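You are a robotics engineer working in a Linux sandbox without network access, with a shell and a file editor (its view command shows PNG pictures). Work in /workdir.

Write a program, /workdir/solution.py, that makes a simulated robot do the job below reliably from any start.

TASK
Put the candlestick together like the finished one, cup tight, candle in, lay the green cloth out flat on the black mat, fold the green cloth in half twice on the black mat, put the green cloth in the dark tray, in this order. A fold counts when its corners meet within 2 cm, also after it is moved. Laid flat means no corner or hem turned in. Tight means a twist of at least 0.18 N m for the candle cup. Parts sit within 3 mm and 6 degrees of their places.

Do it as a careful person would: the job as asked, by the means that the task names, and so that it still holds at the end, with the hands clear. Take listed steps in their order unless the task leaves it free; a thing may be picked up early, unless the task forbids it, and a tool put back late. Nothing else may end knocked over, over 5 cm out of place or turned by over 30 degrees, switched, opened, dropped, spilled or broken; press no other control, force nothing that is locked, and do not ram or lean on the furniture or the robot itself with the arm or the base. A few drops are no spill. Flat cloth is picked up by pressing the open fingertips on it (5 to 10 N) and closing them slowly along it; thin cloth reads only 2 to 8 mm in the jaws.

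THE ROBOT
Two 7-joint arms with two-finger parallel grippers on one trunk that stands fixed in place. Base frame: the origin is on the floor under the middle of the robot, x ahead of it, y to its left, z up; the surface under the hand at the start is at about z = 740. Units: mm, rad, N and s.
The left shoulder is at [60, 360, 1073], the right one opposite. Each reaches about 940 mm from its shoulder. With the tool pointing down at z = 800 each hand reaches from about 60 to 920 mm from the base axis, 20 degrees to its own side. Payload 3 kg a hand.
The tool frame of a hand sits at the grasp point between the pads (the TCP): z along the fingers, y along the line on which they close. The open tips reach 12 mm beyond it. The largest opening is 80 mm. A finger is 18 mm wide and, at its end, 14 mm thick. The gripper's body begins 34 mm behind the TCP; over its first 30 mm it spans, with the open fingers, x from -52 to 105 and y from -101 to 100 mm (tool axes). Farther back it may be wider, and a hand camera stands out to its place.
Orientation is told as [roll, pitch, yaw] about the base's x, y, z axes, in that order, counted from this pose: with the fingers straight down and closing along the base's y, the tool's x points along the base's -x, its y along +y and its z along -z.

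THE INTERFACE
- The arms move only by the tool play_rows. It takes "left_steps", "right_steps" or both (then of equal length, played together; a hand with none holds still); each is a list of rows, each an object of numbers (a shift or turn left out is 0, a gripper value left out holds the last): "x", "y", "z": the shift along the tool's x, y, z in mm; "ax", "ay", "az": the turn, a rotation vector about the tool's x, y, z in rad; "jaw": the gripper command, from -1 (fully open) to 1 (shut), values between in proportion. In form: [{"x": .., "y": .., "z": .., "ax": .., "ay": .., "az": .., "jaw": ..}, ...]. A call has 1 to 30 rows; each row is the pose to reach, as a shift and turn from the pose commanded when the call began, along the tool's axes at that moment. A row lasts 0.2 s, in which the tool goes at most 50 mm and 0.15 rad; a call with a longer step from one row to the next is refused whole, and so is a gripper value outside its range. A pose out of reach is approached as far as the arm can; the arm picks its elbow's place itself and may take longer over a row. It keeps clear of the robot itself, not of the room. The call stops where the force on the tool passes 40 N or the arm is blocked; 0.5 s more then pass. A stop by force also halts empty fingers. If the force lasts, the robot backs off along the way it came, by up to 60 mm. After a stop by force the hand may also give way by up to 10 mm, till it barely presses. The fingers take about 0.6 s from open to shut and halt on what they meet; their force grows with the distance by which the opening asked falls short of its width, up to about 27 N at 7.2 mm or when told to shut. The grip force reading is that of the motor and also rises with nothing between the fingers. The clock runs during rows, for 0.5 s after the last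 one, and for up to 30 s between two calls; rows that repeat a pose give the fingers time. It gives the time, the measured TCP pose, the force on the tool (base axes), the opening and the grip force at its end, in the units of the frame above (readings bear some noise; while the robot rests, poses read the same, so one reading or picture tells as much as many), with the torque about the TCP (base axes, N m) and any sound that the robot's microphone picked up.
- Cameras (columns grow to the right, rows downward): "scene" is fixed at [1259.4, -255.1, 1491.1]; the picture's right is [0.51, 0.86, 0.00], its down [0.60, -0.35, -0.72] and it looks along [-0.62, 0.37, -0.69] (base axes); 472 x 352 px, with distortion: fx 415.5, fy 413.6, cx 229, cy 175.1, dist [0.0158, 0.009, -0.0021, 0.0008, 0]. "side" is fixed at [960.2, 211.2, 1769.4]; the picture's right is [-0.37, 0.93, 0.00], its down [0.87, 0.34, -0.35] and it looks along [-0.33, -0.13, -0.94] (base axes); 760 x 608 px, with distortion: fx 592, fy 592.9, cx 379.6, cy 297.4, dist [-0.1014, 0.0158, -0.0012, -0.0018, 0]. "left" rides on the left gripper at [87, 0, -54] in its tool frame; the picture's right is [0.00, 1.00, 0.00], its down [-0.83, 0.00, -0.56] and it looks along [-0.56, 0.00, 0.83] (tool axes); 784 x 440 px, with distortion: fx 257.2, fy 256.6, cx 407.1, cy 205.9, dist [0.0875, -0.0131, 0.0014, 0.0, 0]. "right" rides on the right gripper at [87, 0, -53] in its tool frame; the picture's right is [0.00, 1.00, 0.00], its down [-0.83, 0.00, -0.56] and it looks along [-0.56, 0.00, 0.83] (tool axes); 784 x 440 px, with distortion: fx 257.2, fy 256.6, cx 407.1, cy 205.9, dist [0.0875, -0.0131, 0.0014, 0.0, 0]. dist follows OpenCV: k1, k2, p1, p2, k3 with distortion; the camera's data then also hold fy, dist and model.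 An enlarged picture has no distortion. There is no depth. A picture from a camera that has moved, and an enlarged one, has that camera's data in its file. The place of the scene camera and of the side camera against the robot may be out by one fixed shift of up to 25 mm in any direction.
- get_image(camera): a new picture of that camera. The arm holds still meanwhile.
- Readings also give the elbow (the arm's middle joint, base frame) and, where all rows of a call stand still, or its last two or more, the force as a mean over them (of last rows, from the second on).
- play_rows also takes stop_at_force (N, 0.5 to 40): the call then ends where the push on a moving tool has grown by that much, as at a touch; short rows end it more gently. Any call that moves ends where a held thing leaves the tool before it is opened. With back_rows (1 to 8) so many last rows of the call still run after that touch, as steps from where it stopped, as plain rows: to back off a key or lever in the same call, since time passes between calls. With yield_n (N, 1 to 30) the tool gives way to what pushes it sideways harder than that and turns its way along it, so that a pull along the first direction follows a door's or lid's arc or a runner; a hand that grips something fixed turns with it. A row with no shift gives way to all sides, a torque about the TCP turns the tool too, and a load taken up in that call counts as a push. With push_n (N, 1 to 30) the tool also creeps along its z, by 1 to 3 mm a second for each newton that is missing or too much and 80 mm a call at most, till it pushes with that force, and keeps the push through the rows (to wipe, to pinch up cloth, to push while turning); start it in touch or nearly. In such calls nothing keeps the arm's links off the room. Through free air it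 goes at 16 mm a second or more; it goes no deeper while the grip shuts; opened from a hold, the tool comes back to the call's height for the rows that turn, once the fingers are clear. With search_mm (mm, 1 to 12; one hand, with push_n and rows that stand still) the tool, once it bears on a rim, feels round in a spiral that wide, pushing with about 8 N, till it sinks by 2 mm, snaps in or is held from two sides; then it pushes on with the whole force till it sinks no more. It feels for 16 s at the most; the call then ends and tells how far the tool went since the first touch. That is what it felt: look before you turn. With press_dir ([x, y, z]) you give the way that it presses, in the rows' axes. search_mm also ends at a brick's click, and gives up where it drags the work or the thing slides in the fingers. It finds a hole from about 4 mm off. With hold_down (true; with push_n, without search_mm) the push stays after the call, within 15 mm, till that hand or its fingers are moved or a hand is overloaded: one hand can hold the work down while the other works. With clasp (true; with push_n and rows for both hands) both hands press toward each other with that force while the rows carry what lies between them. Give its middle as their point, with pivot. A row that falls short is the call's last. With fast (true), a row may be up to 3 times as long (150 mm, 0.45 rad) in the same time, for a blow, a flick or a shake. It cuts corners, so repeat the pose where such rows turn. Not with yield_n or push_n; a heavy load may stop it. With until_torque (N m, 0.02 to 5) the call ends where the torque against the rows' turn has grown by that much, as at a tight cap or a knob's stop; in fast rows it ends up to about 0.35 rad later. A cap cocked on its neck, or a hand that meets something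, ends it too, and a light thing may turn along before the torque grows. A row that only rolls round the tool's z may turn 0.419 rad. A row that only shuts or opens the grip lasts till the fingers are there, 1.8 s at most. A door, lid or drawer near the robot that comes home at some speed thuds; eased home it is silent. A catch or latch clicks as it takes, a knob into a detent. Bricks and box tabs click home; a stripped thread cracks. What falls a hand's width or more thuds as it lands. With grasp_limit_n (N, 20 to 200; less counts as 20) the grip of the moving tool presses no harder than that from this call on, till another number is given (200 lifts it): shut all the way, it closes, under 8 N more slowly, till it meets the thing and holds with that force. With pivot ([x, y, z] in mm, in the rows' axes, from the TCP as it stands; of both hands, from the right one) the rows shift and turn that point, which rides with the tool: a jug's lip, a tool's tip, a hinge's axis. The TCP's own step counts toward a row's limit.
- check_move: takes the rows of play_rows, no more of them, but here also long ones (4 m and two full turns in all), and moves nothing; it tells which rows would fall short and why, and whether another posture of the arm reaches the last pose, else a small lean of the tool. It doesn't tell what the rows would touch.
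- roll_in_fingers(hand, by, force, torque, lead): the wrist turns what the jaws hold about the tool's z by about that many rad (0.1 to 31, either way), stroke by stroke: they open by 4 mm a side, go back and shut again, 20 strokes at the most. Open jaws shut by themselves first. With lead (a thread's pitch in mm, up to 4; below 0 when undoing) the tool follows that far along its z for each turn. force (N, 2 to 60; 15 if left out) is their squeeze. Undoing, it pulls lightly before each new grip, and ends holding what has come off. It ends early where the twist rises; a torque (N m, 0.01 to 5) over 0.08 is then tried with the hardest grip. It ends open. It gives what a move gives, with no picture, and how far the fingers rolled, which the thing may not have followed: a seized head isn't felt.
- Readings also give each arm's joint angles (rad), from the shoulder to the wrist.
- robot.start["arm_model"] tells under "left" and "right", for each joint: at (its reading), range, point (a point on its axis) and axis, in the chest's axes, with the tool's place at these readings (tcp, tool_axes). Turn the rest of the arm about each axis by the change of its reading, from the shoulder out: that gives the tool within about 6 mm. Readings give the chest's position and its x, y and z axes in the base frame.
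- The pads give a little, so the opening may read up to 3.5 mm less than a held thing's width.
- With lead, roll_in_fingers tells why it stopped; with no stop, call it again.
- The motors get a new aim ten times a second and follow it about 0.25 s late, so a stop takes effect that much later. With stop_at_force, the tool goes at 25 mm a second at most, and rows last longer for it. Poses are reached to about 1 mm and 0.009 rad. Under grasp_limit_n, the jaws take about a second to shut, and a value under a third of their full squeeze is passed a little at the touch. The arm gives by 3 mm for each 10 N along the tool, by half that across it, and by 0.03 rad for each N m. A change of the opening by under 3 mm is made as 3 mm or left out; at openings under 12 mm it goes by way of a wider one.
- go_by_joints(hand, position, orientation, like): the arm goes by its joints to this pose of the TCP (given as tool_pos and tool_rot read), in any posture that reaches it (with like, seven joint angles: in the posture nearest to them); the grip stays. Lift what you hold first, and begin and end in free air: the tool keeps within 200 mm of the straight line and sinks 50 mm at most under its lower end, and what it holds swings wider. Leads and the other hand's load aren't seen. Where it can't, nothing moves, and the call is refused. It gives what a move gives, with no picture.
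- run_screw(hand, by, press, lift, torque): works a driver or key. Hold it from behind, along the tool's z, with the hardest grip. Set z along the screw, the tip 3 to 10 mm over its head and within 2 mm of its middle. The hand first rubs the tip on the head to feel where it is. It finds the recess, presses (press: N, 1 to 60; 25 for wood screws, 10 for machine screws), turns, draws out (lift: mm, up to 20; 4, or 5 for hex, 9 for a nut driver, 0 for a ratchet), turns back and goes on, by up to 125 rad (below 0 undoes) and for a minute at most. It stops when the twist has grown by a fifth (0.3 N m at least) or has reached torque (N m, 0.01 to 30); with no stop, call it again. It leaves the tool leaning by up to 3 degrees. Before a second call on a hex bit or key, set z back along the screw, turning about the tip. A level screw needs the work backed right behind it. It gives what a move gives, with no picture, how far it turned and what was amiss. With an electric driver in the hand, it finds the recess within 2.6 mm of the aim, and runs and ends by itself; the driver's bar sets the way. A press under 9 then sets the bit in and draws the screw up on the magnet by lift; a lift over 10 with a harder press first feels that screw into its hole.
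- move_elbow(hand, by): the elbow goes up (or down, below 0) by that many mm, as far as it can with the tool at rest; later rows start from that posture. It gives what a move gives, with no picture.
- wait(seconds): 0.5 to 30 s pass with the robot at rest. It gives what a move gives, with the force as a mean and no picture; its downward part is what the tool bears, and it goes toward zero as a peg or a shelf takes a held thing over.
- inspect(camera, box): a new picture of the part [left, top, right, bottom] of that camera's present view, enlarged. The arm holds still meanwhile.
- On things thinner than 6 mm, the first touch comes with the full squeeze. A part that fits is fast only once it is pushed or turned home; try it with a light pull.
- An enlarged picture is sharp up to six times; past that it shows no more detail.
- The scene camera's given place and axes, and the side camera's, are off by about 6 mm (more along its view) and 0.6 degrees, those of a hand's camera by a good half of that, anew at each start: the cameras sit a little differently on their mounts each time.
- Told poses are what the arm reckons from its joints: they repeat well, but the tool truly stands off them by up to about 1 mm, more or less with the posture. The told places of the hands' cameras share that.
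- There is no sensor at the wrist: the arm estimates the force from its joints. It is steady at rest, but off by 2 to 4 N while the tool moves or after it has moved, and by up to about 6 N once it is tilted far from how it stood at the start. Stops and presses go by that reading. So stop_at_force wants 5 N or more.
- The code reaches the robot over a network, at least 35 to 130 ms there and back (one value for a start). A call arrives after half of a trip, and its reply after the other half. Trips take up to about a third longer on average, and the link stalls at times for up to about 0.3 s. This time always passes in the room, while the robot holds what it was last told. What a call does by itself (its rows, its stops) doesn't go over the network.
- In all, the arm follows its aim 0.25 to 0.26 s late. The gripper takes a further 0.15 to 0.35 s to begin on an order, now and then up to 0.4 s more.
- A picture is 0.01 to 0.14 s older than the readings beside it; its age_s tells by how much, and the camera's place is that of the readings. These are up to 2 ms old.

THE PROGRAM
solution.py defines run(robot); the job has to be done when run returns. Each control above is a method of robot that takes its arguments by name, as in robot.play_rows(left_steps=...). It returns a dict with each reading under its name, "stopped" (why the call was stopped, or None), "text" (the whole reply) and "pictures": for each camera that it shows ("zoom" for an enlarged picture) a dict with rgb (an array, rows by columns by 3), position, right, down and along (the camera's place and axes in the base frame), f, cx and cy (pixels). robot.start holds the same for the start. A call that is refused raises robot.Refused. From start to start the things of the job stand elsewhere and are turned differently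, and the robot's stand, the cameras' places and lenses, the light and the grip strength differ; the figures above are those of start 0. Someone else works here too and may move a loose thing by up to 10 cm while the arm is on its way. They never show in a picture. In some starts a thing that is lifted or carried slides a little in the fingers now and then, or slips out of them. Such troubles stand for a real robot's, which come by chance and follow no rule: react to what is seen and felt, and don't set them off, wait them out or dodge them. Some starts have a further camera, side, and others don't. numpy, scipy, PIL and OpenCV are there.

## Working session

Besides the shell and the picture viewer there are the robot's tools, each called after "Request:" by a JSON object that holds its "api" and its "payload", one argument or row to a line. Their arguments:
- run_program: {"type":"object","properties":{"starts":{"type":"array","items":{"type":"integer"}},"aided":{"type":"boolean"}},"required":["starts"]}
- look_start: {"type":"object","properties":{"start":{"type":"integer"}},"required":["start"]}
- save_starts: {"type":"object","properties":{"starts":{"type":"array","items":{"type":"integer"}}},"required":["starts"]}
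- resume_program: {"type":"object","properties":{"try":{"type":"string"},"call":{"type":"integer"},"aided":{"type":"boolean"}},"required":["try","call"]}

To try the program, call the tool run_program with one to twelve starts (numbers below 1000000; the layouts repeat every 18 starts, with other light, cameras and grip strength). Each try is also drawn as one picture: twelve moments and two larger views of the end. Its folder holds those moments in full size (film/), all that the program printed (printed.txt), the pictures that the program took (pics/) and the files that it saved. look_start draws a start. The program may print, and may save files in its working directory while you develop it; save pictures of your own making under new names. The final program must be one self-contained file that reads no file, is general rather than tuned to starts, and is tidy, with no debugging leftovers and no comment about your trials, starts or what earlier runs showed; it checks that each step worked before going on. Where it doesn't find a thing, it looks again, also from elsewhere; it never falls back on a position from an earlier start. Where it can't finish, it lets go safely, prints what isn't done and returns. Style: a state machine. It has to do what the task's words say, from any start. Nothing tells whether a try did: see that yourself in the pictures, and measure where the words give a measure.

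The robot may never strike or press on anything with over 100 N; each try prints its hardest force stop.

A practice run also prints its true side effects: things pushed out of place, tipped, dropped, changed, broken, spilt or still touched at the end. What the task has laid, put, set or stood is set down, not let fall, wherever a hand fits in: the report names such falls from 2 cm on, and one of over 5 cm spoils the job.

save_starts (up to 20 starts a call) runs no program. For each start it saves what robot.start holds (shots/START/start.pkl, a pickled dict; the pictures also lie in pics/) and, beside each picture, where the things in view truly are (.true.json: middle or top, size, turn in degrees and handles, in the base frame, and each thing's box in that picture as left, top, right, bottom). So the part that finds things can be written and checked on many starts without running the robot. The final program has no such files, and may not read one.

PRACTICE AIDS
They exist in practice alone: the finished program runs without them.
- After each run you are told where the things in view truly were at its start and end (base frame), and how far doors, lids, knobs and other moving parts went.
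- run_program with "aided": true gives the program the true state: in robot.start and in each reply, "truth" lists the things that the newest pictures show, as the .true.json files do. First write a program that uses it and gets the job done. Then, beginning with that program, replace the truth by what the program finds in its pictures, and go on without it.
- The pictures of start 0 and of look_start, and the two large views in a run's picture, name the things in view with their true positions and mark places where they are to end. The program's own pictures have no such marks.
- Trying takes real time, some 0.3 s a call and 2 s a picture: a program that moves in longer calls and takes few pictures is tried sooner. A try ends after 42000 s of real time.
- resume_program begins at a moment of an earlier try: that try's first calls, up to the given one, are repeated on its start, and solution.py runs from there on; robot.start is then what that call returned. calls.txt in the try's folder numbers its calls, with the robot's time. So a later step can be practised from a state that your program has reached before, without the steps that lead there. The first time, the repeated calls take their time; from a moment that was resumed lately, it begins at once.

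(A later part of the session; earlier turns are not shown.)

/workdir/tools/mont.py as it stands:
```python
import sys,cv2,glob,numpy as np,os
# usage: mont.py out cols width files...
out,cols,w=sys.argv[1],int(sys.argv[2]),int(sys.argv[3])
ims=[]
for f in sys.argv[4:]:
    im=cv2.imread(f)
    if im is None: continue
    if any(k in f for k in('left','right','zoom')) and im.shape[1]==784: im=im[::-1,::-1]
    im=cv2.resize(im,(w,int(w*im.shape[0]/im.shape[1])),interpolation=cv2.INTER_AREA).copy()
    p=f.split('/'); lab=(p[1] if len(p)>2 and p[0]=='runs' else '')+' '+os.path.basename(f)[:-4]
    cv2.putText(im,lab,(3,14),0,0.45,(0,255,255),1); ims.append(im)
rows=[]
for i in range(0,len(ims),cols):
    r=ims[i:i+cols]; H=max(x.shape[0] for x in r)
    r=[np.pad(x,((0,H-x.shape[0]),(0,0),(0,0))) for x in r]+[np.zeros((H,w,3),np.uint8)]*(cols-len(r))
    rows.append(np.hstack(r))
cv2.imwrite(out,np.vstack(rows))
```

```bash
cd /workdir; sed -n 205,275p runs/021_start15/log.txt | sed -E 's/ T\[[^]]*\]//g' | cut -c1-250; python tools/mont.py view/a.png 2 784 runs/021_start15/pics/164_zoom.png runs/021_start15/pics/167_zoom.png $(ls runs/021_start15/pics/1[2-5]*zoom.png | sed -n '3p;4p;7p;8p')
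```

```text
  #149 play_rows {} t=206.9 rt=587 |r n2 [611.8, -392.8, 954.3] [0.002, -0.002, -2.953] F[-0.3, 1.2, -0.8] w70.3 g0.0
STATE set_on_cup t 206.9 rt 587
> pick cup
  #150 play_rows {} t=208.2 rt=590 |r n1 [611.9, -392.8, 955.1] [0.002, -0.002, -2.953] F[0.1, 1.3, -0.9] w49.4 g0.0
  #151 play_rows {} t=211.7 rt=596 |r n10 [741.0, -301.0, 955.6] [-0.003, -0.002, 2.199] F[-0.7, 0.4, -0.5] w49.4 g0.1
  #152 inspect {'camera': 'right', 'box': [320, 88, 485, 180]} t=211.7 rt=598
SIGHT 152 cup 4 z955 yaw2.20 fit 0.90 at 742.02 -301.50 moved 0.52 -1.17 lean 0.00 0.00 truth [741.0, -300.0, 758.0] 0 141.0
  #153 play_rows {} t=213.5 rt=602 |r n1 [741.0, -300.9, 955.3] [-0.003, -0.002, 2.199] F[0.1, 0.4, -0.5] w49.4 g0.1
  #154 play_rows {} t=214.9 rt=604 |r n4 [742.6, -300.3, 800.5] [-0.003, -0.002, 2.199] F[-2.1, -0.2, -0.1] w49.4 g0.0
  #155 inspect {'camera': 'right', 'box': [278, 175, 526, 314]} t=214.9 rt=606
SIGHT 155 cup 4 z800 yaw2.20 fit 0.90 at 741.94 -301.94 moved -0.07 -0.44 lean 0.00 0.00 truth [741.0, -300.0, 758.0] 0 141.0
  #156 play_rows {'stop_at_force': 9.0} t=217.1 rt=610 |r n7 [741.5, -301.2, 767.9] [-0.003, -0.002, 2.199] F[0.3, 0.5, 0.5] w49.4 g0.0
  #157 play_rows {} t=217.9 rt=611 |r n1 [742.8, -301.0, 768.1] [-0.003, -0.002, 2.199] F[-0.2, 0.3, 0.1] w49.4 g0.0
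  #158 play_rows {} t=218.7 rt=613 |r n1 [741.6, -302.0, 767.9] [-0.003, -0.002, 2.199] F[0.4, 0.6, 0.7] w49.4 g0.2
  #159 play_rows {} t=219.5 rt=615 |r n1 [741.6, -302.0, 767.9] [-0.003, -0.002, 2.199] F[0.3, 0.5, 0.7] w49.4 g0.0
  #160 play_rows {'grasp_limit_n': 200.0} t=221.3 rt=619 |r n1 [741.8, -301.3, 768.0] [-0.003, -0.002, 2.199] F[0.4, 0.0, 1.0] w30.7 g26.9
  #161 play_rows {} t=222.1 rt=621 |r n1 [742.2, -301.3, 779.6] [-0.003, -0.003, 2.199] F[-1.8, 0.9, -0.8] w31.2 g0.1
< pick t=222.1 (array([ 742. , -301.5,  768. ]), 2.2, array([0., 0.]), 49.0, 'room', 15.0, 'right', 0.0, 'w', 30.7)   
  #162 play_rows {} t=225.7 rt=631 |r n15 [611.1, -391.8, 954.7] [-0.002, -0.002, -2.997] F[-1.0, 0.6, -1.5] w29.8 g27.0
> lower 
  #163 play_rows {} t=226.8 rt=634 |r n2 [611.4, -391.6, 954.6] [0.0, -0.002, -2.988] F[-1.0, 0.6, -1.4] w29.8 g26.9
  #164 inspect {'camera': 'right', 'box': [221, 50, 590, 257]} t=226.8 rt=636
SIGHT 164 foot 4 z955 yaw3.29 fit 0.65 at 611.88 -392.37 moved 0.26 -0.26 lean 0.00 0.00 truth [611.0, -392.0, 810.0] 0 -79.0
  #165 play_rows {} t=227.9 rt=639 |r n2 [611.6, -391.8, 919.1] [0.0, -0.002, -2.988] F[-1.3, 1.7, 0.7] w29.8 g26.9
  #166 play_rows {} t=228.8 rt=644 |r n1 [611.8, -392.1, 919.2] [-0.004, -0.002, -2.988] F[-1.1, 3.4, 0.2] w29.8 g26.7
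  #167 inspect {'camera': 'right', 'box': [204, 68, 602, 291]} t=228.8 rt=646
SIGHT 167 foot 4 z919 yaw3.29 fit 0.65 at 611.72 -392.54 moved -0.17 -0.17 lean 0.00 0.00 truth [611.0, -392.0, 810.0] 0 -79.0
  #168 play_rows {'stop_at_force': 7.0} t=230.2 rt=657 |r n6 [612.1, -392.0, 913.1] [0.0, 0.0, -2.988] F[-0.1, 0.5, -0.6] w28.8 g26.8 >> stopped in row 4 (right hand): the force on the tool changed by as much as was asked; the commanded pose now lies
  #169 play_rows {'push_n': 7.0} t=231.3 rt=665 |r n2 [612.1, -392.0, 913.0] [0.0, 0.0, -2.988] F[-0.5, 1.0, 7.4] w28.8 g27.2
  #170 play_rows {'stop_at_force': 7.0} t=232.5 rt=676 |r n5 [612.3, -392.2, 911.0] [0.0, -0.002, -2.988] F[-0.5, 0.5, 0.2] w28.8 g27.2 >> stopped in row 3 (right hand): the force on the tool changed by as much as was asked; the commanded pose now li
  #171 play_rows {'push_n': 7.0} t=233.6 rt=688 |r n2 [612.2, -392.2, 911.0] [0.0, 0.0, -2.988] F[0.8, 0.8, 4.1] w28.8 g27.3
  #172 play_rows {'stop_at_force': 7.0} t=234.6 rt=700 |r n4 [612.2, -392.2, 911.0] [0.0, 0.0, -2.988] F[-0.1, 0.5, -0.5] w28.8 g27.4 >> stopped in row 2 (right hand): the force on the tool changed by as much as was asked; the commanded pose now lies
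  #173 play_rows {'push_n': 7.0, 'search_mm': 5.0} t=251.8 rt=847 |r n2 [613.0, -395.3, 911.7] [0.001, 0.0, -2.988] F[-3.2, 1.6, 5.5] w28.8 g27.0 >> the right tool went since the first touch: [0.8, -3.1, 0.9]
  #174 play_rows {'stop_at_force': 7.0} t=252.9 rt=857 |r n4 [612.9, -395.4, 911.7] [0.0, -0.002, -2.988] F[-2.1, 1.0, 0.7] w28.8 g26.7 >> stopped in row 2 (right hand): the force on the tool changed by as much as was asked; the commanded pose now li
  #175 play_rows {'push_n': 7.0, 'search_mm': 5.0} t=270.0 rt=977 |r n2 [613.4, -389.4, 912.2] [0.005, -0.005, -2.995] F[-4.9, -2.9, 7.9] w28.8 g27.0 >> the right tool went since the first touch: [0.2, 5.9, 0.3]
SETBACK set_on_cup the cup did not go in 
STATE find_parts t 270.0 rt 977
  #176 play_rows {} t=271.7 rt=988 |r n5 [613.9, -388.5, 1055.9] [-0.003, -0.005, -2.993] F[-0.8, 1.0, -11.2] w28.8 g27.2
> set_down 
  #177 play_rows {} t=275.4 rt=1010 |r n16 [764.6, -261.8, 905.2] [0.002, 0.012, -2.993] F[-2.4, 0.6, -4.6] w28.8 g27.1 >> stops so far: 1, the hardest at 40 N / stopped in row 14 (right hand): the force on the tool passed its limit at 40 N (the read
SETBACK find_parts the right hand was stopped 
STATE find_parts t 275.4 rt 1010
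  #178 play_rows {} t=277.0 rt=1019 |r n5 [764.9, -262.0, 1057.9] [0.002, 0.01, -2.993] F[-0.1, 1.0, -11.7] w28.8 g27.0 >> stops so far: 1, the hardest at 40 N
> set_down 
  #179 play_rows {} t=279.6 rt=1033 |r n10 [760.5, -265.6, 906.3] [0.003, 0.029, -2.993] F[-1.4, -0.5, -5.2] w28.8 g26.8 >> stops so far: 2, the hardest at 54 N / stopped in row 9 (right hand): the force on the tool passed its limit at 54 N (the read
SETBACK find_parts the right hand was stopped 
STATE find_parts t 279.6 rt 1033
  #180 play_rows {} t=281.2 rt=1042 |r n5 [759.1, -264.4, 1057.5] [0.001, 0.026, -2.993] F[-0.8, 1.2, -11.8] w28.8 g27.0 >> stops so far: 2, the hardest at 54 N
> set_down 
  #181 play_rows {} t=283.8 rt=1056 |r n10 [754.8, -264.7, 905.2] [0.0, 0.028, -2.993] F[-0.1, 1.7, -9.4] w29.5 g26.6 >> stops so far: 3, the hardest at 54 N / stopped in row 8 (right hand): the force on the tool passed its limit at 40 N (the reading
SETBACK find_parts the right hand was stopped 
STATE find_parts t 283.8 rt 1056
  #182 play_rows {} t=285.6 rt=1066 |r n5 [754.5, -264.8, 1059.6] [0.002, 0.028, -2.993] F[-1.4, 0.5, -11.2] w29.5 g27.1 >> stops so far: 3, the hardest at 54 N
> set_down 
  #183 play_rows {} t=288.3 rt=1083 |r n10 [759.4, -265.5, 889.3] [0.011, 0.047, -2.994] F[-1.3, -0.3, -7.7] w27.4 g26.3 >> stops so far: 4, the hardest at 54 N / stopped in row 9 (right hand): the force on the tool passed its limit at 40 N (the read
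SETBACK find_parts the cup slipped out of the fingers 
STATE find_parts t 288.3 rt 1083
  #184 play_rows {} t=289.5 rt=1087 |r n1 [759.3, -265.8, 890.4] [0.011, 0.047, -2.994] F[-0.8, -0.6, -0.6] w43.4 g0.0 >> stops so far: 4, the hardest at 54 N
  #185 play_rows {} t=291.2 rt=1090 |r n5 [760.2, -266.5, 1060.5] [0.009, 0.047, -2.994] F[-0.3, 0.3, -1.3] w43.4 g0.0 >> stops so far: 4, the hardest at 54 N
> find 
  #186 play_rows {} t=293.4 rt=1094 |r n8 [760.1, -266.2, 1060.8] [-0.016, -0.04, 0.44] F[-0.5, 0.7, 0.1] w79.9 g0.0 >> stops so far: 4, the hardest at 54 N
  #187 play_rows {} t=294.6 rt=1096 |r n3 [759.9, -266.3, 1060.4] [-0.007, -0.047, 0.096] F[-0.5, 0.7, -0.3] w79.9 g0.0 >> stops so far: 4, the hardest at 54 N
  #188 play_rows {} t=295.8 rt=1097 |r n3 [759.9, -265.9, 1060.7] [0.012, -0.042, -0.262] F[-1.0, 0.4, -1.0] w79.9 g0.1 >> stops so far: 4, the hardest at 54 N
  #189 play_rows {} t=297.1 rt=1099 |r n3 [759.3, -266.1, 1060.1] [0.023, -0.042, -0.621] F[-0.3, 1.0, 0.4] w79.9 g0.0 >> stops so far: 4, the hardest at 54 N
  #190 play_rows {} t=298.7 rt=1102 |r n5 [749.9, -61.0, 1060.3] [-0.004, -0.003, -1.204] F[-0.8, 0.6, -0.1] w79.9 g0.1 >> stops so far: 4, the hardest at 54 N
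  #191 get_image {'camera': 'right'} t=298.7 rt=1103
  #192 play_rows {} t=301.4 rt=1107 |r n6 [630.4, -40.8, 1060.0] [0.0, -0.005, 0.002] F[-0.2, 0.4, -0.7] w79.9 g0.1 >> stops so far: 4, the hardest at 54 N
  #193 get_image {'camera': 'right'} t=301.4 rt=1109
  #194 play_rows {} t=303.4 rt=1112 |r n6 [630.9, -271.0, 1059.0] [0.005, 0.0, 0.005] F[-1.1, 1.6, -0.5] w79.9 g0.1 >> stops so far: 4, the hardest at 54 N
  #195 get_image {'camera': 'right'} t=303.4 rt=1114
  #196 play_rows {} t=306.1 rt=1118 |r n9 [671.9, -561.2, 1059.0] [0.003, 0.0, 1.405] F[-1.0, 1.1, 0.2] w79.9 g0.0 >> stops so far: 4, the hardest at 54 N[ WARN:0@0.013] global loadsave.cpp:275 findDecoder imread_('runs/021_start15/pics/164_zoom.png'): can't open/read file: check file path/integrity
[ WARN:0@0.014] global loadsave.cpp:275 findDecoder imread_('runs/021_start15/pics/167_zoom.png'): can't open/read file: check file path/integrity
```

View /workdir/view/a.png

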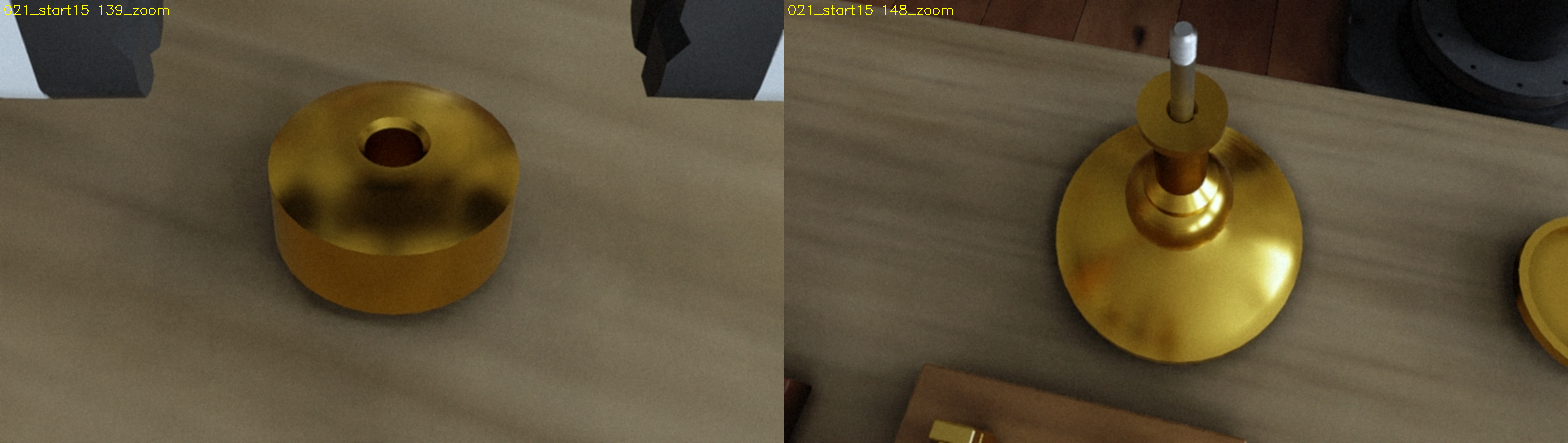

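```bash
cd /workdir; ls runs/021_start15/pics/*zoom.png | head -32 | xargs -n1 basename | tr '\n' ' '; echo; grep -n inspect runs/021_start15/calls.txt | sed -n 18,28p | cut -c1-120; cat tools/cam.py | head -30; ls -d runs/021_* runs/01[45]_*
```

```text
041_zoom.png 044_zoom.png 062_zoom.png 067_zoom.png 070_zoom.png 074_zoom.png 081_zoom.png 084_zoom.png 093_zoom.png 096_zoom.png 1012_zoom.png 102_zoom.png 1030_zoom.png 1051_zoom.png 1070_zoom.png 108_zoom.png 1095_zoom.png 1113_zoom.png 1129_zoom.png 1156_zoom.png 1165_zoom.png 1184_zoom.png 1188_zoom.png 118_zoom.png 122_zoom.png 136_zoom.png 139_zoom.png 148_zoom.png 152_zoom.png 163_zoom.png 166_zoom.png 172_zoom.png 
126:126 178.2 s inspect
135:135 190.0 s inspect
138:138 192.6 s inspect
143:143 200.0 s inspect
145:145 201.2 s inspect
152:152 211.8 s inspect
155:155 215.0 s inspect
164:164 226.9 s inspect
167:167 228.9 s inspect
233:233 361.9 s inspect
244:244 379.0 s inspect
import numpy as np, cv2, json
def load(path):
    c=json.load(open(path.replace('.png','.json')))
    c={k:(np.array(v,float) if isinstance(v,list) else v) for k,v in c.items()}
    c['rgb']=cv2.imread(path)[:,:,::-1].copy()
    return c
def project(c,P):
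    P=np.asarray(P,float); d=P-c['position']
    z=d@c['along']; x=d@c['right']/z; y=d@c['down']/z
    if 'dist' in c:
        k1,k2,p1,p2,k3=c['dist']; r2=x*x+y*y; g=1+r2*(k1+r2*(k2+r2*k3))
        x,y=x*g+2*p1*x*y+p2*(r2+2*x*x), y*g+p1*(r2+2*y*y)+2*p2*x*y
    return np.stack([c['cx']+c['f']*x,c['cy']+c.get('fy',c['f'])*y],-1)
def sample(c,P,interp=cv2.INTER_CUBIC):
    uv=project(c,P).astype(np.float32)
    return cv2.remap(c['rgb'],uv[...,0],uv[...,1],interp)
def topview(c,x0,x1,y0,y1,z,res=1.0):
    xs=np.arange(x1,x0,-res); ys=np.arange(y1,y0,-res)
    X,Y=np.meshgrid(xs,ys,indexing='ij')
    return sample(c,np.stack([X,Y,np.full_like(X,z)],-1))
def elevation(c,p,z0,z1,w,res=0.5):
    d=np.array(p[:2])-c['position'][:2]; d/=np.linalg.norm(d); u=np.array([d[1],-d[0]])
    zs=np.arange(z1,z0,-res); us=np.arange(-w,w,res)
    Z,U=np.meshgrid(zs,us,indexing='ij')
    return sample(c,np.stack([p[0]+U*u[0],p[1]+U*u[1],Z],-1))
runs/014_start0
runs/014_start1
runs/014_start10
runs/014_start12
runs/014_start13
runs/014_start2
runs/014_start3
runs/014_start4
runs/014_start5
runs/014_start6
runs/014_start7
runs/014_start8
runs/015_start0
runs/015_start1
runs/015_start10
runs/015_start11
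runs/015_start2
runs/015_start3
runs/015_start4
runs/015_start5
runs/015_start6
runs/015_start7
runs/015_start8
runs/015_start9
runs/021_start12
runs/021_start13
runs/021_start14
runs/021_start15
runs/021_start16
runs/021_start17
runs/021_start18
runs/021_start19
runs/021_start20
runs/021_start21
runs/021_start22
runs/021_start23
```

```bash
cd /workdir && wc -l src/*.py dev/*.py && cat src/70_cloth.py
```

```text
    42 src/00_head.py
   290 src/10_geometry.py
   189 src/20_arms.py
   291 src/30_table.py
   201 src/40_parts.py
   216 src/50_bench.py
   499 src/60_candlestick.py
   504 src/70_cloth.py
   213 src/90_job.py
   105 dev/bench1.py
   138 dev/cloth1.py
    26 dev/cloth2.py
    39 dev/cloth3.py
    38 dev/cloth4.py
    31 dev/cloth5.py
    49 dev/dbg.py
    35 dev/full.py
    30 dev/lib.py
    35 dev/pinch1.py
    40 dev/r1.py
    18 dev/r2.py
    32 dev/r23.py
    25 dev/r24.py
    14 dev/r25.py
    23 dev/r3.py
    54 dev/r30.py
    62 dev/r31.py
    10 dev/r4.py
    46 dev/res.py
     1 dev/states.py
    38 dev/stick1.py
    35 dev/stick2.py
  3369 total
# ---------------------------------------------------------------------------------------------------------------
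# The cloth
# ---------------------------------------------------------------------------------------------------------------

@dataclass
class Grip:
    """Where a hand pinches: one fingertip on the cloth, the other just outside its edge."""
    pose: Pose
    inward: np.ndarray
    opening: float
    cost: float
    inset: float = 0.0  # along the hem, from the tip that it stands for


class ClothWork:
    """Spreads, folds and puts away the cloth, judging each step by a picture from above."""

    OPENING = 44.0
    OUTSIDE = 5.0  # from the outer fingertip to the cloth's edge
    INSET = 14.0  # from the middle of the fingers to the edge beside them
    CORNER_INSET = 38.0  # the same at the cloth's own corners, which keep a curl if they are pinched
    PRESS = 7.0
    TUCK = 48.0  # a pinch at an edge takes up this much of the cloth
    FOLD_OPENING = 46.0
    FOLD_INSET = 26.0  # nearer to the hem, the pinch may catch a slanting wrinkle
    APEX_INSET = 10.0  # the apex is the middle of the first fold, where all layers are joined
    ARCH_HEIGHT = 58.0
    ARCH_INSET = 110.0
    ARCH_OPENING = 40.0
    ARCH_LEANS = (0.1, 0.52)  # one behind the other, the hands have to lean apart
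    INTO_TRAY = (((-45.0, -80.0), 62.0, 0.9), ((-50.0, -10.0), 62.0, 0.7), ((-15.0, 35.0), 55.0, 0.3),
                 ((40.0, 62.0), 42.0, 0.0))  # the apex's place, height and turn

    def __init__(self, bench):
        self.bench, self.arms = bench, bench.arms
        self.let_go = []  # (place, corner likeness) of what the hands held last
        self.missed = []  # grips that closed on nothing
        self.areas = []
        self.turn_over = False  # whether the cloth has to be turned over before it is laid out again

    def seen_from(self, hand, middle, size=None):
        """The cloth in a picture from above a place, enlarged to a square of the given size; None if it does not show."""
        bench, z = self.bench, self.bench.mat_z + 4.0
        bench.park(*(other for other in HANDS if other != hand))
        bench.cruise(hand, bench.overhead(hand, middle - [15.0, 0.0], 400.0 if size else 470.0), width=80.0)
        view = self.arms.zoom(hand, at(middle, z) + size / 2 * SQUARE) if size else self.arms.look(hand)
        return Shape.seen_in(view, z, middle)

    def look(self, hand, middle, size):
        """The cloth from above: enlarged if it lies where it is expected, else wherever wider views show it."""
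        shape = self.seen_from(hand, middle, size)
        if shape and shape.whole:
            return shape
        for hand, middle in ((hand, (middle + shape.centre) / 2 - [10.0, 0.0] if shape else middle),
                             ("left", self.bench.tray.centre), ("right", self.bench.mat.centre - [100.0, 200.0])):
            if shape := self.seen_from(hand, middle):
                return shape
        raise Setback("the green cloth is not to be seen")

    # Pinching ----------------------------------------------------------------------------------------------------

    def grips_at(self, hand, middle, inward, opening):
        """The ways in which a hand can close along a direction at a place."""
        bench, grips = self.bench, []
        tips = middle + np.outer([-1, 1], inward) * (opening / 2 + 7.0)
        if not bench.grid.lookup(bench.top, tips, False).all():
            return grips
        ground = max(bench.spot(tip)[2] for tip in tips)
        for yaw in wrap(angle_of(inward) - math.pi / 2) + math.pi * np.arange(-2, 3):
            outward = way(yaw) * math.copysign(1.0, way(yaw) @ way(heading(hand, middle)))
            for tilt in np.arange(0.0, 0.55, 0.05):
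                pose = Pose(at(middle, ground + TIP), yaw, tilt * outward)
                if yaw_allowed(hand, pose) and reach_left(hand, pose) > 5.0:
                    pose = bench.resting(pose, opening, ground)
                    if all(bench.room_for(hand, pose, width) >= 5.0 for width in (opening, opening / 2, 0.0)):
                        again = sum(norm(old.pose.point - pose.point) < 35.0 and old.inward @ inward > 0.9
                                    for old in self.missed)
                        grips.append(Grip(pose, inward, opening, tilt + 0.5 * again))
                    break
        return grips

    def grips_on(self, hand, shape, tip):
        """Pinches at a tip.  They close along the threads, for a fold across them can leave a kink."""
        near = tip.point + self.INSET * math.sqrt(2) * tip.inward
        opening = self.OPENING + min(16.0, 8.0 * sum(norm(old.pose.point[:2] - near) < 50.0 for old in self.missed))
        inset = self.CORNER_INSET if tip.likeness > 0.45 else self.INSET
        grips = []
        for angle in shape.weave(near) + math.pi / 2 * np.arange(4):
            inward = way(angle)
            if inward @ tip.inward > 0.4:
                start = near + (inset - self.INSET) * left_of(inward) * math.copysign(1.0, left_of(inward) @ tip.inward)
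                edge = next((d for d in range(1, 36) if not shape.covers(start - d * inward)), 36)
                middle = start + (opening / 2 - edge - self.OUTSIDE) * inward
                if shape.covers(middle + (opening / 2 + 5.0) * inward):
                    grips += [dataclasses.replace(grip, inset=inset) for grip in self.grips_at(hand, middle, inward, opening)]
        return grips

    def approach(self, grips):
        """The way to the grips: one hand after the other at cruising height, then down together."""
        above = {hand: self.bench.aloft(hand, grip.pose.point, grip.pose.yaw) for hand, grip in grips.items()}
        down = {hand: [grip.pose.moved(UP * 80.0), grip.pose.moved(UP * 14.0)] for hand, grip in grips.items()}
        return above, down

    def can_reach(self, grips, then=()):
        above, down = self.approach(grips)
        arms, bench = self.arms, self.bench
        if len(grips) == 2:
            turned = bench.parking("left", above["left"].yaw)
            paths = {"left": [arms.aim["left"], turned, above["left"]], "right": [above["right"]] * 3}
        elif "left" in grips:
            paths = {"left": [arms.aim["left"], above["left"]], "right": [bench.parking("right")] * 2}
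            down["right"] = [bench.parking("right")] * 2
        else:
            paths = {"right": [above["right"]]}
        return arms.can_follow({hand: path + down[hand] + [poses[hand] for poses in then]
                                for hand, path in paths.items()})

    def pinch(self, grips, lift=25.0):
        if "right" not in grips:
            self.bench.park("right")
        self.go_to(grips)
        self.close_on(grips, lift)

    def go_to(self, grips):
        above, down = self.approach(grips)
        for hand in sorted(grips, reverse=True):
            self.bench.cruise(hand, above[hand], width=grips[hand].opening)
        if self.arms.follow(down) or self.arms.fell_short:
            raise Setback("the way down to the cloth was blocked")

    def close_on(self, grips, lift):
        """Press the open fingertips on the cloth, close them slowly along it and lift a little."""
        arms = self.arms
        arms.follow({hand: [grip.pose.moved(UP * 5.0)] for hand, grip in grips.items()}, step=10.0)
        shares = np.array([1.0, 1.0, 1.0, 1.0, 0.75, 0.5, 0.0])
        arms.play({hand: [arms.aim[hand]] * len(shares) for hand in grips},
                  {hand: shares * grip.opening for hand, grip in grips.items()}, push_n=self.PRESS, grasp_limit_n=200.0)
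        arms.jaws(0.0, *grips)
        arms.follow({hand: [arms.aim[hand].moved(UP * lift)] for hand in grips}, step=13.0)
        empty = [grip for hand, grip in grips.items() if not self.holds(hand)]
        if empty:
            self.missed += empty
            self.release(grips)
            raise Setback("the fingers closed on nothing")
        self.missed = []

    def holds(self, hand):
        return 0.4 < self.arms.width(hand) < 25.0

    def release(self, hands, z=None, hover=4.0, widest=56.0, stroke=None):
        """Set down what the hands hold, open them as far as there is room, maybe stroke away, and lift them off."""
        arms, bench = self.arms, self.bench
        z = bench.mat_z if z is None else z
        ends = {hand: bench.resting(arms.aim[hand], widest, z, hover) for hand in hands}
        opening = next((width for width in np.arange(widest, 16.0, -8.0)
                        if all(bench.room_for(hand, pose, width) >= 5.0 for hand, pose in ends.items())), 16.0)
        arms.follow({hand: [pose] for hand, pose in ends.items()}, step=12.0)
        arms.jaws(opening, *hands)
        for hand in hands if stroke is not None else ():
            end = self.reaching(hand, ends[hand].point + stroke, ends[hand].yaw)
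            ends[hand] = end.at_height(max(end.point[2], bench.resting(end, opening, z, hover).point[2]))
        arms.follow({hand: [end.moved(UP * up) for up in (0.0, 15.0, 55.0)] for hand, end in ends.items()}, step=15.0)
        bench.rise(*hands)

    def carry(self, paths, step=30.0):
        stopped = self.arms.follow(paths, step=step)
        if not all(self.holds(hand) for hand in paths):
            raise Setback("the cloth slipped out of the fingers")
        if stopped:
            stopped = self.arms.follow({hand: path[-1:] for hand, path in paths.items()}, step=step)
        astray = max(norm(self.arms.pose(hand).point - path[-1].point) for hand, path in paths.items())
        if stopped or astray > 20.0 or not all(self.holds(hand) for hand in paths):
            raise Setback("the hands were stopped while they carried the cloth")

    def reaching(self, hand, point, yaw):
        """The pose nearest to upright at a point, or as near to the point as the arm gets with the hand off the mat."""
        point = np.array(point, float)
        while (pose := within_reach(hand, point, yaw, most=0.95)) is None:
            point[0] -= 4.0
        return pose.at_height(max(point[2], self.bench.resting(pose, 0.0, self.bench.mat_z + 3.0).point[2]))

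    # Spreading ---------------------------------------------------------------------------------------------------

    def trail(self, hand):
        """Let the cloth hang from one hand, then draw it across the mat so that its lowest corner trails."""
        bench, here = self.bench, self.arms.aim[hand]
        ends = {"left": [(-175, -150), (65, 105)], "right": [(-165, 175), (25, -125)]}[hand]
        start, end = bench.mat.centre + np.array(ends, float)
        low, high = np.array(YAW_RANGE[hand]) + sorted((heading(hand, start), heading(hand, end)), reverse=True)
        yaw = float(np.clip(here.yaw, low, high))
        way_points = [at(here.point, bench.mat_z + 220.0), at(start, bench.mat_z + 400.0)]
        self.carry({hand: [self.reaching(hand, point, yaw) for point in way_points]}, 44.0)
        way_points = [at(start + 0.25 * (end - start), bench.mat_z + 340.0), at(end, bench.mat_z + 40.0)]
        self.carry({hand: [self.reaching(hand, point, yaw) for point in way_points]})
        self.release([hand], hover=10.0)
        return end

    def shake_out(self, shape, tips):
        """With one hand: from a true corner if one shows, else from the tip that hung lowest, else from the middle."""
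        self.areas, self.turn_over = [], False
        origin = self.let_go[0][0] if self.let_go else shape.centre
        reach = max((norm(tip.point - origin) for tip in tips), default=0.0)
        choices = [(grip.cost - 1.5 * max(tip.likeness - 0.4, 0) - norm(tip.point - origin) / reach
                    + (0.3 if hand == "right" else 0.0) + 0.02 * abs(grip.pose.yaw - self.arms.aim[hand].yaw),
                    hand, grip, tip) for tip in tips for hand in HANDS for grip in self.grips_on(hand, shape, tip)]
        free = self.bench.grid.lookup(self.bench.top & (self.bench.padded[2][1] < 0), shape.grid.xy, False)
        depth = ndimage.distance_transform_edt(shape.mask & free)
        middle = shape.grid.xy[np.unravel_index(np.argmax(depth), depth.shape)]
        choices += [(0.2 + grip.cost, hand, grip, Tip(middle, way(0.0), np.eye(2), 0.0)) for hand in HANDS for turn in (0, 1)
                    for grip in self.grips_at(hand, middle, way(shape.weave(middle) + turn * math.pi / 2), 64.0)]
        for _, hand, grip, tip in sorted(choices, key=lambda choice: choice[0])[:10]:
            if self.can_reach({hand: grip}):
                self.pinch({hand: grip})
                self.let_go = [(self.trail(hand), tip.likeness)]
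                return
        raise Setback("no part of the cloth can be pinched")

    def line(self, x, height, span, yaws):
        """Both hands side by side over the mat."""
        middle = self.bench.mat.centre[1] - 12.0 + max(0.0, span - 290.0) / 4
        poses = {hand: self.reaching(hand, (x, middle + side * span / 2, self.bench.mat_z + height), yaws[hand])
                 for hand, side in zip(HANDS, (1, -1))}
        x = min(pose.point[0] for pose in poses.values())
        return {hand: self.reaching(hand, (x, *pose.point[1:]), pose.yaw) for hand, pose in poses.items()}

    def carry_both(self, lines, step=30.0):
        self.carry({hand: [poses[hand] for poses in lines] for hand in HANDS}, step)

    def hanging(self, grips):
        """The yaws and the span with which both hands first hold up the cloth."""
        across = (grips["left"].pose.point - grips["right"].pose.point)[:2]
        turn = wrap(math.pi / 2 - angle_of(across))
        return {hand: grip.pose.yaw + turn for hand, grip in grips.items()}, norm(across) - 8.0

    def pair_up(self, shape, pairs):
        """Grips for both hands on the best pair of tips that they can take together; the pairs come with a cost."""
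        options = functools.cache(lambda hand, k: self.grips_on(hand, shape, tips[k]))
        tips = [tip for _, left, right in pairs for tip in (left, right)]
        number = {id(tip): k for k, tip in enumerate(tips)}
        choices = []
        for cost, left, right in sorted(pairs, key=lambda pair: pair[0])[:14]:
            across = unit(left.point - right.point)
            for both in itertools.product(options("left", number[id(left)]), options("right", number[id(right)])):
                askew = sum(0.01 * grip.inset * abs(grip.inward @ across) - 0.05 * side * grip.pose.axes[:2, 0] @ across
< truncated lines 279-298 >
...   arms = self.arms

        def span():
            return arms.pose("left").point[1] - arms.pose("right").point[1]

        before = span()
        for _ in range(2):
            stopped = arms.follow({hand: [pose] for hand, pose in self.line(x, 330.0, due + 78.0, yaws).items()},
                                  step=5.0, stop_at_force=5.0)
            if not all(self.holds(hand) for hand in HANDS):
                raise Setback("the cloth slipped out of the fingers")
            if not stopped or span() > min(before + 8.0, due - 10.0):
                break
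        return span() - 6.0 * bool(stopped)

    @property
    def before_table(self):
        return self.bench.mat.corners()[:, 0].min() - 80.0

    def spread(self, grips, tips):
        """Hold the cloth up with both hands, stretch it and lay it down.

        Two corners of one hem are laid down toward the robot, which leaves the cloth flat.  Anything else is drawn
        in over the table's edge, which strokes out the corners that hang free and leaves them within reach."""
        arms, bench = self.arms, self.bench
        middle, out = bench.mat.centre[0], self.before_table
        self.pinch(grips)
        yaws, span = self.hanging(grips)
        lifted = {hand: self.reaching(hand, at(grip.pose.point, bench.mat_z + 170.0), grip.pose.yaw)
                  for hand, grip in grips.items()}
        self.carry_both([lifted, self.line(middle - 100.0, 330.0, span, yaws)], 40.0)
        due = CLOTH_SIDE - sum(grip.inset for grip in grips.values())
        span = self.stretch(middle - 100.0, due, yaws)
        hem = min(tip.likeness for tip in tips) > 0.45 and abs(span - due) < 20.0
        self.turn_over = hem and not self.turn_over
        near = bench.mat.corners()[[0, 3], 0].max() + 14.0
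        if self.turn_over:
            end = near + self.TUCK
            self.carry_both([self.line(end + 295.0, 290.0, span, yaws)], 30.0)
            stops = ((265, 245), (205, 205), (50, 62), (0, 24))
            self.carry_both([self.line(end + x, height, span, yaws) for x, height in stops], 35.0)
            self.release(HANDS, widest=40.0, hover=5.0, stroke=(-45.0, 0.0, 2.0))
        else:
            end = near + CLOTH_SIDE - self.TUCK + 22.0
            self.carry_both([self.line(out, 330.0, span, yaws)], 30.0)
            stops = ((out, 120), (out + 90, 80), (end - 40, 40), (end, 26))
            self.carry_both([self.line(x, height, span, yaws) for x, height in stops], 35.0)
            self.release(HANDS, widest=32.0, hover=6.0, stroke=(45.0, 0.0, 2.0))
        self.let_go = [(arms.aim[hand].point[:2], tip.likeness) for hand, tip in zip(HANDS, tips)]

    def pairs(self, shape, tips):
        """Pairs of places to hold the cloth up by, with their costs: the best are the two ends of one hem."""
        def worth(tip):
            return max([tip.likeness] + [0.75 * was for place, was in self.let_go if norm(place - tip.point) < 70.0])

        def along_side(tip, other):
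            return float((tip.sides @ unit(other.point - tip.point)).max() > 0.95) * min(1.0, worth(tip) + 0.3)

        couples = [(-worth(one) - worth(other), one, other) for one, other in itertools.combinations(tips, 2)]
        couples += [(-1.2 * tip.likeness, tip, end) for tip in tips if tip.likeness > 0.6 for end in shape.hem_ends(tip)]
        pairs = []
        for cost, one, other in couples:
            length = norm(one.point - other.point)
            cost += max(0.0, CLOTH_SIDE - length) / 250.0 + 0.8 * (length > CLOTH_SIDE + 35.0)
            cost -= 0.25 * (along_side(one, other) + along_side(other, one))
            for left, right in ((one, other), (other, one)):
                across = unit(left.point - right.point)
                if length > 150.0 and across[1] > -0.25:
                    pairs.append((cost + 0.15 * (1 - across[1]), left, right))
        return pairs

    def open_further(self, shape):
        """One step toward a flat cloth.  A folded side hem would stay folded between two hands."""
        tips = shape.tips()
        share = shape.area / CLOTH_SIDE ** 2
        self.areas.append(share)
        stalled = len(self.areas) > 3 and max(self.areas[-3:]) < min(0.92, max(self.areas[:-3]) + 0.03)
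        frame = Rectangle.around(shape.outline)
        side_folded = 0.7 < share < 0.92 and frame.size[1] < CLOTH_SIDE - 20.0 and shape.area > 0.92 * frame.size.prod()
        if share > 0.27 and not stalled and not side_folded:
            grips, chosen = self.pair_up(shape, self.pairs(shape, tips))
            if grips:
                return self.spread(grips, chosen)
        self.shake_out(shape, tips)

    def smooth(self, shape, corners, layers):
        """Stroke these corners outward with shut fingers and press them down, for they keep a curl otherwise."""
        arms, bench = self.arms, self.bench
        points = shape.meeting_points()[0][corners]
        for hand, side in (("right", -1), ("left", 1)):
            mine = points[side * (points[:, 1] - bench.mat.centre[1] + 70.0) > 0]
            for number, corner in enumerate(mine):
                inward, ground = unit(shape.centre - corner), bench.spot(corner)[2]
                end = self.reaching(hand, at(corner + 14.0 * inward, ground + TIP), heading(hand, corner) - side * 3.0)
                end = bench.resting(end.moved(at(-TIP * end.lean, 0.0)), 0.0, ground, 3.0 + 2.0 * layers)
                start = end.moved(at(45.0 * inward, 0.0))
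                if number == 0:
                    bench.park(*(other for other in HANDS if other != hand))
                    bench.cruise(hand, bench.aloft(hand, start.point, start.yaw), width=0.0)
                if min(bench.room_for(hand, pose, 0.0) for pose in (start, end)) >= 4.0:
                    if (arms.move(hand, start.moved(UP * 45.0)) or arms.move(hand, start, end, step=12.0)
                            or arms.play({hand: [arms.aim[hand]] * 4}, push_n=self.PRESS)):
                        raise Setback("the way to a corner of the cloth was blocked")
                    arms.move(hand, end.moved(UP * 45.0), step=25.0)

    def put_down(self):
        """After a setback: whatever the hands still hold is brought over the mat and laid down there."""
        arms, bench = self.arms, self.bench
        holding = [hand for hand in HANDS if self.holds(hand)]
        if holding:
            middle = np.mean([arms.aim[hand].point for hand in holding], 0)
            settled = middle[2] < bench.mat_z + 75.0 and bench.mat.outside(middle[:2]) < -40.0
            if len(holding) == 1 and not settled:
                self.draw_back(*(hand for hand in HANDS if hand not in holding))
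                self.let_go = [(self.trail(holding[0]), 0.0)]
                return
            for goal in () if settled else (middle[:2], bench.mat.centre - [70.0, 0.0]):
                shift = at(goal, bench.mat_z + 200.0) - np.mean([arms.aim[hand].point for hand in holding], 0)
                self.carry({hand: [arms.aim[hand].moved(shift)] for hand in holding})
            self.release(holding, hover=15.0, widest=32.0)
        self.draw_back(*HANDS)

    def draw_back(self, *hands):
        """Park empty hands; a low right hand may be under the left arm, so it first moves out to its side."""
        bench, here = self.bench, self.arms.aim["right"]
        if "right" in hands and here.point[2] < bench.mat_z + 100.0 and abs(here.point[1] - bench.mat.centre[1]) < 60.0:
            self.arms.move("right", here.moved([-40.0, 0.0, 45.0]), here.moved([-60.0, -130.0, 150.0]))
        bench.park(*hands)

    # Folding -----------------------------------------------------------------------------------------------------

    def draw_in(self, yaws, places, end):
        """Lift the cloth so that it hangs free, and draw it straight in over the table's edge.

        A curve would drag the lower layer aside."""
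        z, aim, out = self.bench.mat_z, self.arms.aim, self.before_table
        self.carry({hand: [self.reaching(hand, at(aim[hand].point, z + 185.0), aim[hand].yaw)] for hand in HANDS}, 25.0)
        for leg, step in ((((out, 185),), 30.0), (((out, 75), (out + 90, 55), (end, 30)), 20.0)):
            self.carry({hand: [self.reaching(hand, (x, places[hand], z + height), yaws[hand]) for x, height in leg]
                        for hand in HANDS}, step)

    def fold_first(self, shape):
        """Both hands take the middles of the side hems."""
        near_right, far_right, far_left, near_left = shape.corners()
        middles = {"left": (near_left + far_left) / 2, "right": (near_right + far_right) / 2}
        across = unit(middles["left"] - middles["right"])
        options = []
        for hand, side in zip(HANDS, (1, -1)):
            edge = next(d for d in range(-25, 100) if shape.covers(middles[hand] - side * d * across))
            middle = middles[hand] - side * (edge + self.FOLD_INSET) * across
            options.append(sorted(self.grips_at(hand, middle, left_of(across), self.FOLD_OPENING),
                                  key=lambda grip: abs(grip.pose.yaw + side * math.pi / 2)))
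        for both in itertools.product(*options):
            grips = dict(zip(HANDS, both))
            if self.can_reach(grips):
                self.pinch(grips)
                yaws, span = self.hanging(grips)
                x, y = self.bench.mat.centre - [22.0, 5.0]
                self.draw_in(yaws, {"left": y + span / 2 + 4.0, "right": y - span / 2 - 4.0}, x)
                return self.release(HANDS, hover=15.0, widest=32.0)
        raise Setback("the side hems cannot be pinched")

    def left_grip(self, middle, inward, opening):
        grips = self.grips_at("left", middle, inward, opening)
        for grip in sorted(grips, key=lambda grip: grip.cost + abs(grip.pose.yaw)):
            if self.can_reach({"left": grip}):
                return grip
        raise Setback("the folded cloth cannot be pinched")

    def astride(self, middle, height, away, span=0.0, leans=ARCH_LEANS):
        """Both hands astride a line, the left one farther along it, with their cameras outward."""
        return {hand: Pose(at(middle + side * span / 2 * away, self.bench.mat_z + height),
                           angle_of(away) - math.pi * (side > 0), -side * lean * away)
                for hand, side, lean in zip(HANDS, (1, -1), leans)}

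    def take_arch(self, apex, away):
        """On the strip's open side a pinch would raise the upper layer alone.  So the left hand lifts the apex till
        both layers arch, and the right hand, which waits low in front of the strip, nips the arch."""
        arms, bench = self.arms, self.bench
        waiting = self.astride(apex - 205.0 * away, 55.0, away)["right"]
        bench.park("left")
        bench.cruise("right", bench.aloft("right", waiting.point - [0.0, 150.0, 0.0], waiting.yaw), width=self.ARCH_OPENING)
        arms.move("right", waiting.moved([0.0, -110.0, 130.0]), waiting)
        place = apex - self.APEX_INSET * away
        grip = Grip(Pose(at(place, bench.mat_z + TIP), angle_of(away) - math.pi), left_of(away), self.FOLD_OPENING, 0.0)
        self.go_to({"left": grip})
        self.close_on({"left": grip}, 12.0)
        self.carry({"left": [self.astride(place, self.ARCH_HEIGHT, away)["left"]]}, 12.0)
        ends = (bench.resting(self.astride(apex - (self.ARCH_INSET + more) * away, 0.0, away)["right"], 0.0, bench.mat_z, 3.0)
                for more in (0.0, 8.0, 16.0))
        end = next((end for end in ends if arms.can_follow({"right": [end.moved(UP * 38.0), end]})), None)
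        if end is None or arms.move("right", end.moved(UP * 38.0), step=20.0) or arms.move("right", end, step=8.0):
            raise Setback("the way to the arch was blocked")
        self.nip("right", self.ARCH_OPENING)

    def nip(self, hand, opening):
        """Take a ridge that stands already, without rubbing on the upper layer."""
        shares = np.array([1.0, 0.66, 0.33, 0.0])
        self.arms.play({hand: [self.arms.aim[hand]] * len(shares)}, {hand: shares * opening})
        self.arms.jaws(0.0, hand)
        if not self.holds(hand):
            raise Setback("the fingers closed on nothing")

    def fold_second(self, shape):
        """Both hands hold the strip up by its middle, turn a quarter round and draw it in over the table's edge."""
        arms, bench = self.arms, self.bench
        corners = np.array(shape.corners())
        middle, away = corners.mean(0), unit(corners[[1, 2]].sum(0) - corners[[0, 3]].sum(0))
        self.take_arch(middle + away * next(d for d in range(200) if not shape.covers(middle + d * away)), away)
        ridge = arms.aim["left"].point - arms.aim["right"].point
        middle, span = (arms.aim["right"].point + ridge / 2)[:2], norm(ridge) + 2.0
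        level = np.array([0.0, self.ARCH_LEANS[1] - min(math.asin(ridge[2] / norm(ridge)), 0.3)])
        across, end = way(math.pi / 2), bench.mat.centre + [-10.0, 50.0]
        while reach_left("right", self.astride(end, 15.0, across, span, level)["right"]) < 8.0:
            end -= [1.0, 4.0]
        out = np.array([self.before_table, end[1]])
        self.carry_both([self.astride(middle, height, away, span) for height in (80.0, 180.0)], 20.0)
        turning = [self.astride(middle + share * (out - middle), 185.0, way(angle_of(away) * (1 - share) + share * math.pi / 2),
                                span, level + min(2.0 - 2.0 * share, 1.0) * (self.ARCH_LEANS - level))
                   for share in (0.25, 0.5, 0.75, 1.0)]
        self.carry_both(turning, 25.0)
        stops = ((out, 75.0), (out + [90.0, 0.0], 55.0), (end, 32.0))
        self.carry_both([self.astride(place, height, across, span, level) for place, height in stops], 20.0)
        self.release(HANDS, hover=15.0, widest=32.0)

    def stow(self, shape):
        """The left hand takes the packet by its apex and draws it low over the rim; hanging, its layers would part."""
        bench, tray = self.bench, self.bench.tray
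        free, _, apex, _ = shape.corners()
        inward, diagonal = unit(free - apex), unit(tray.axes.sum(0))
        grip = self.left_grip(apex + (self.OPENING / 2 - self.OUTSIDE) * inward, inward, self.OPENING)
        self.pinch({"left": grip}, 20.0)
        start, yaw = grip.pose.point[:2], grip.pose.yaw + wrap(angle_of(-diagonal) - angle_of(inward))
        stops = [(tray.place(place), height, turn) for place, height, turn in self.INTO_TRAY]
        if tray.outside(start) > 0.0:
            stops.insert(0, ((start + tray.place([-30.0, -110.0])) / 2, 50.0, 0.6))
        else:
            stops = stops[-1:]
        self.carry({"left": [self.reaching("left", at(place, bench.mat_z + height), yaw + turn)
                             for place, height, turn in stops]}, 15.0)
        self.release(["left"], z=bench.table_z + TRAY_FLOOR, hover=16.0, widest=24.0, stroke=at(14.0 * diagonal, 10.0))
```

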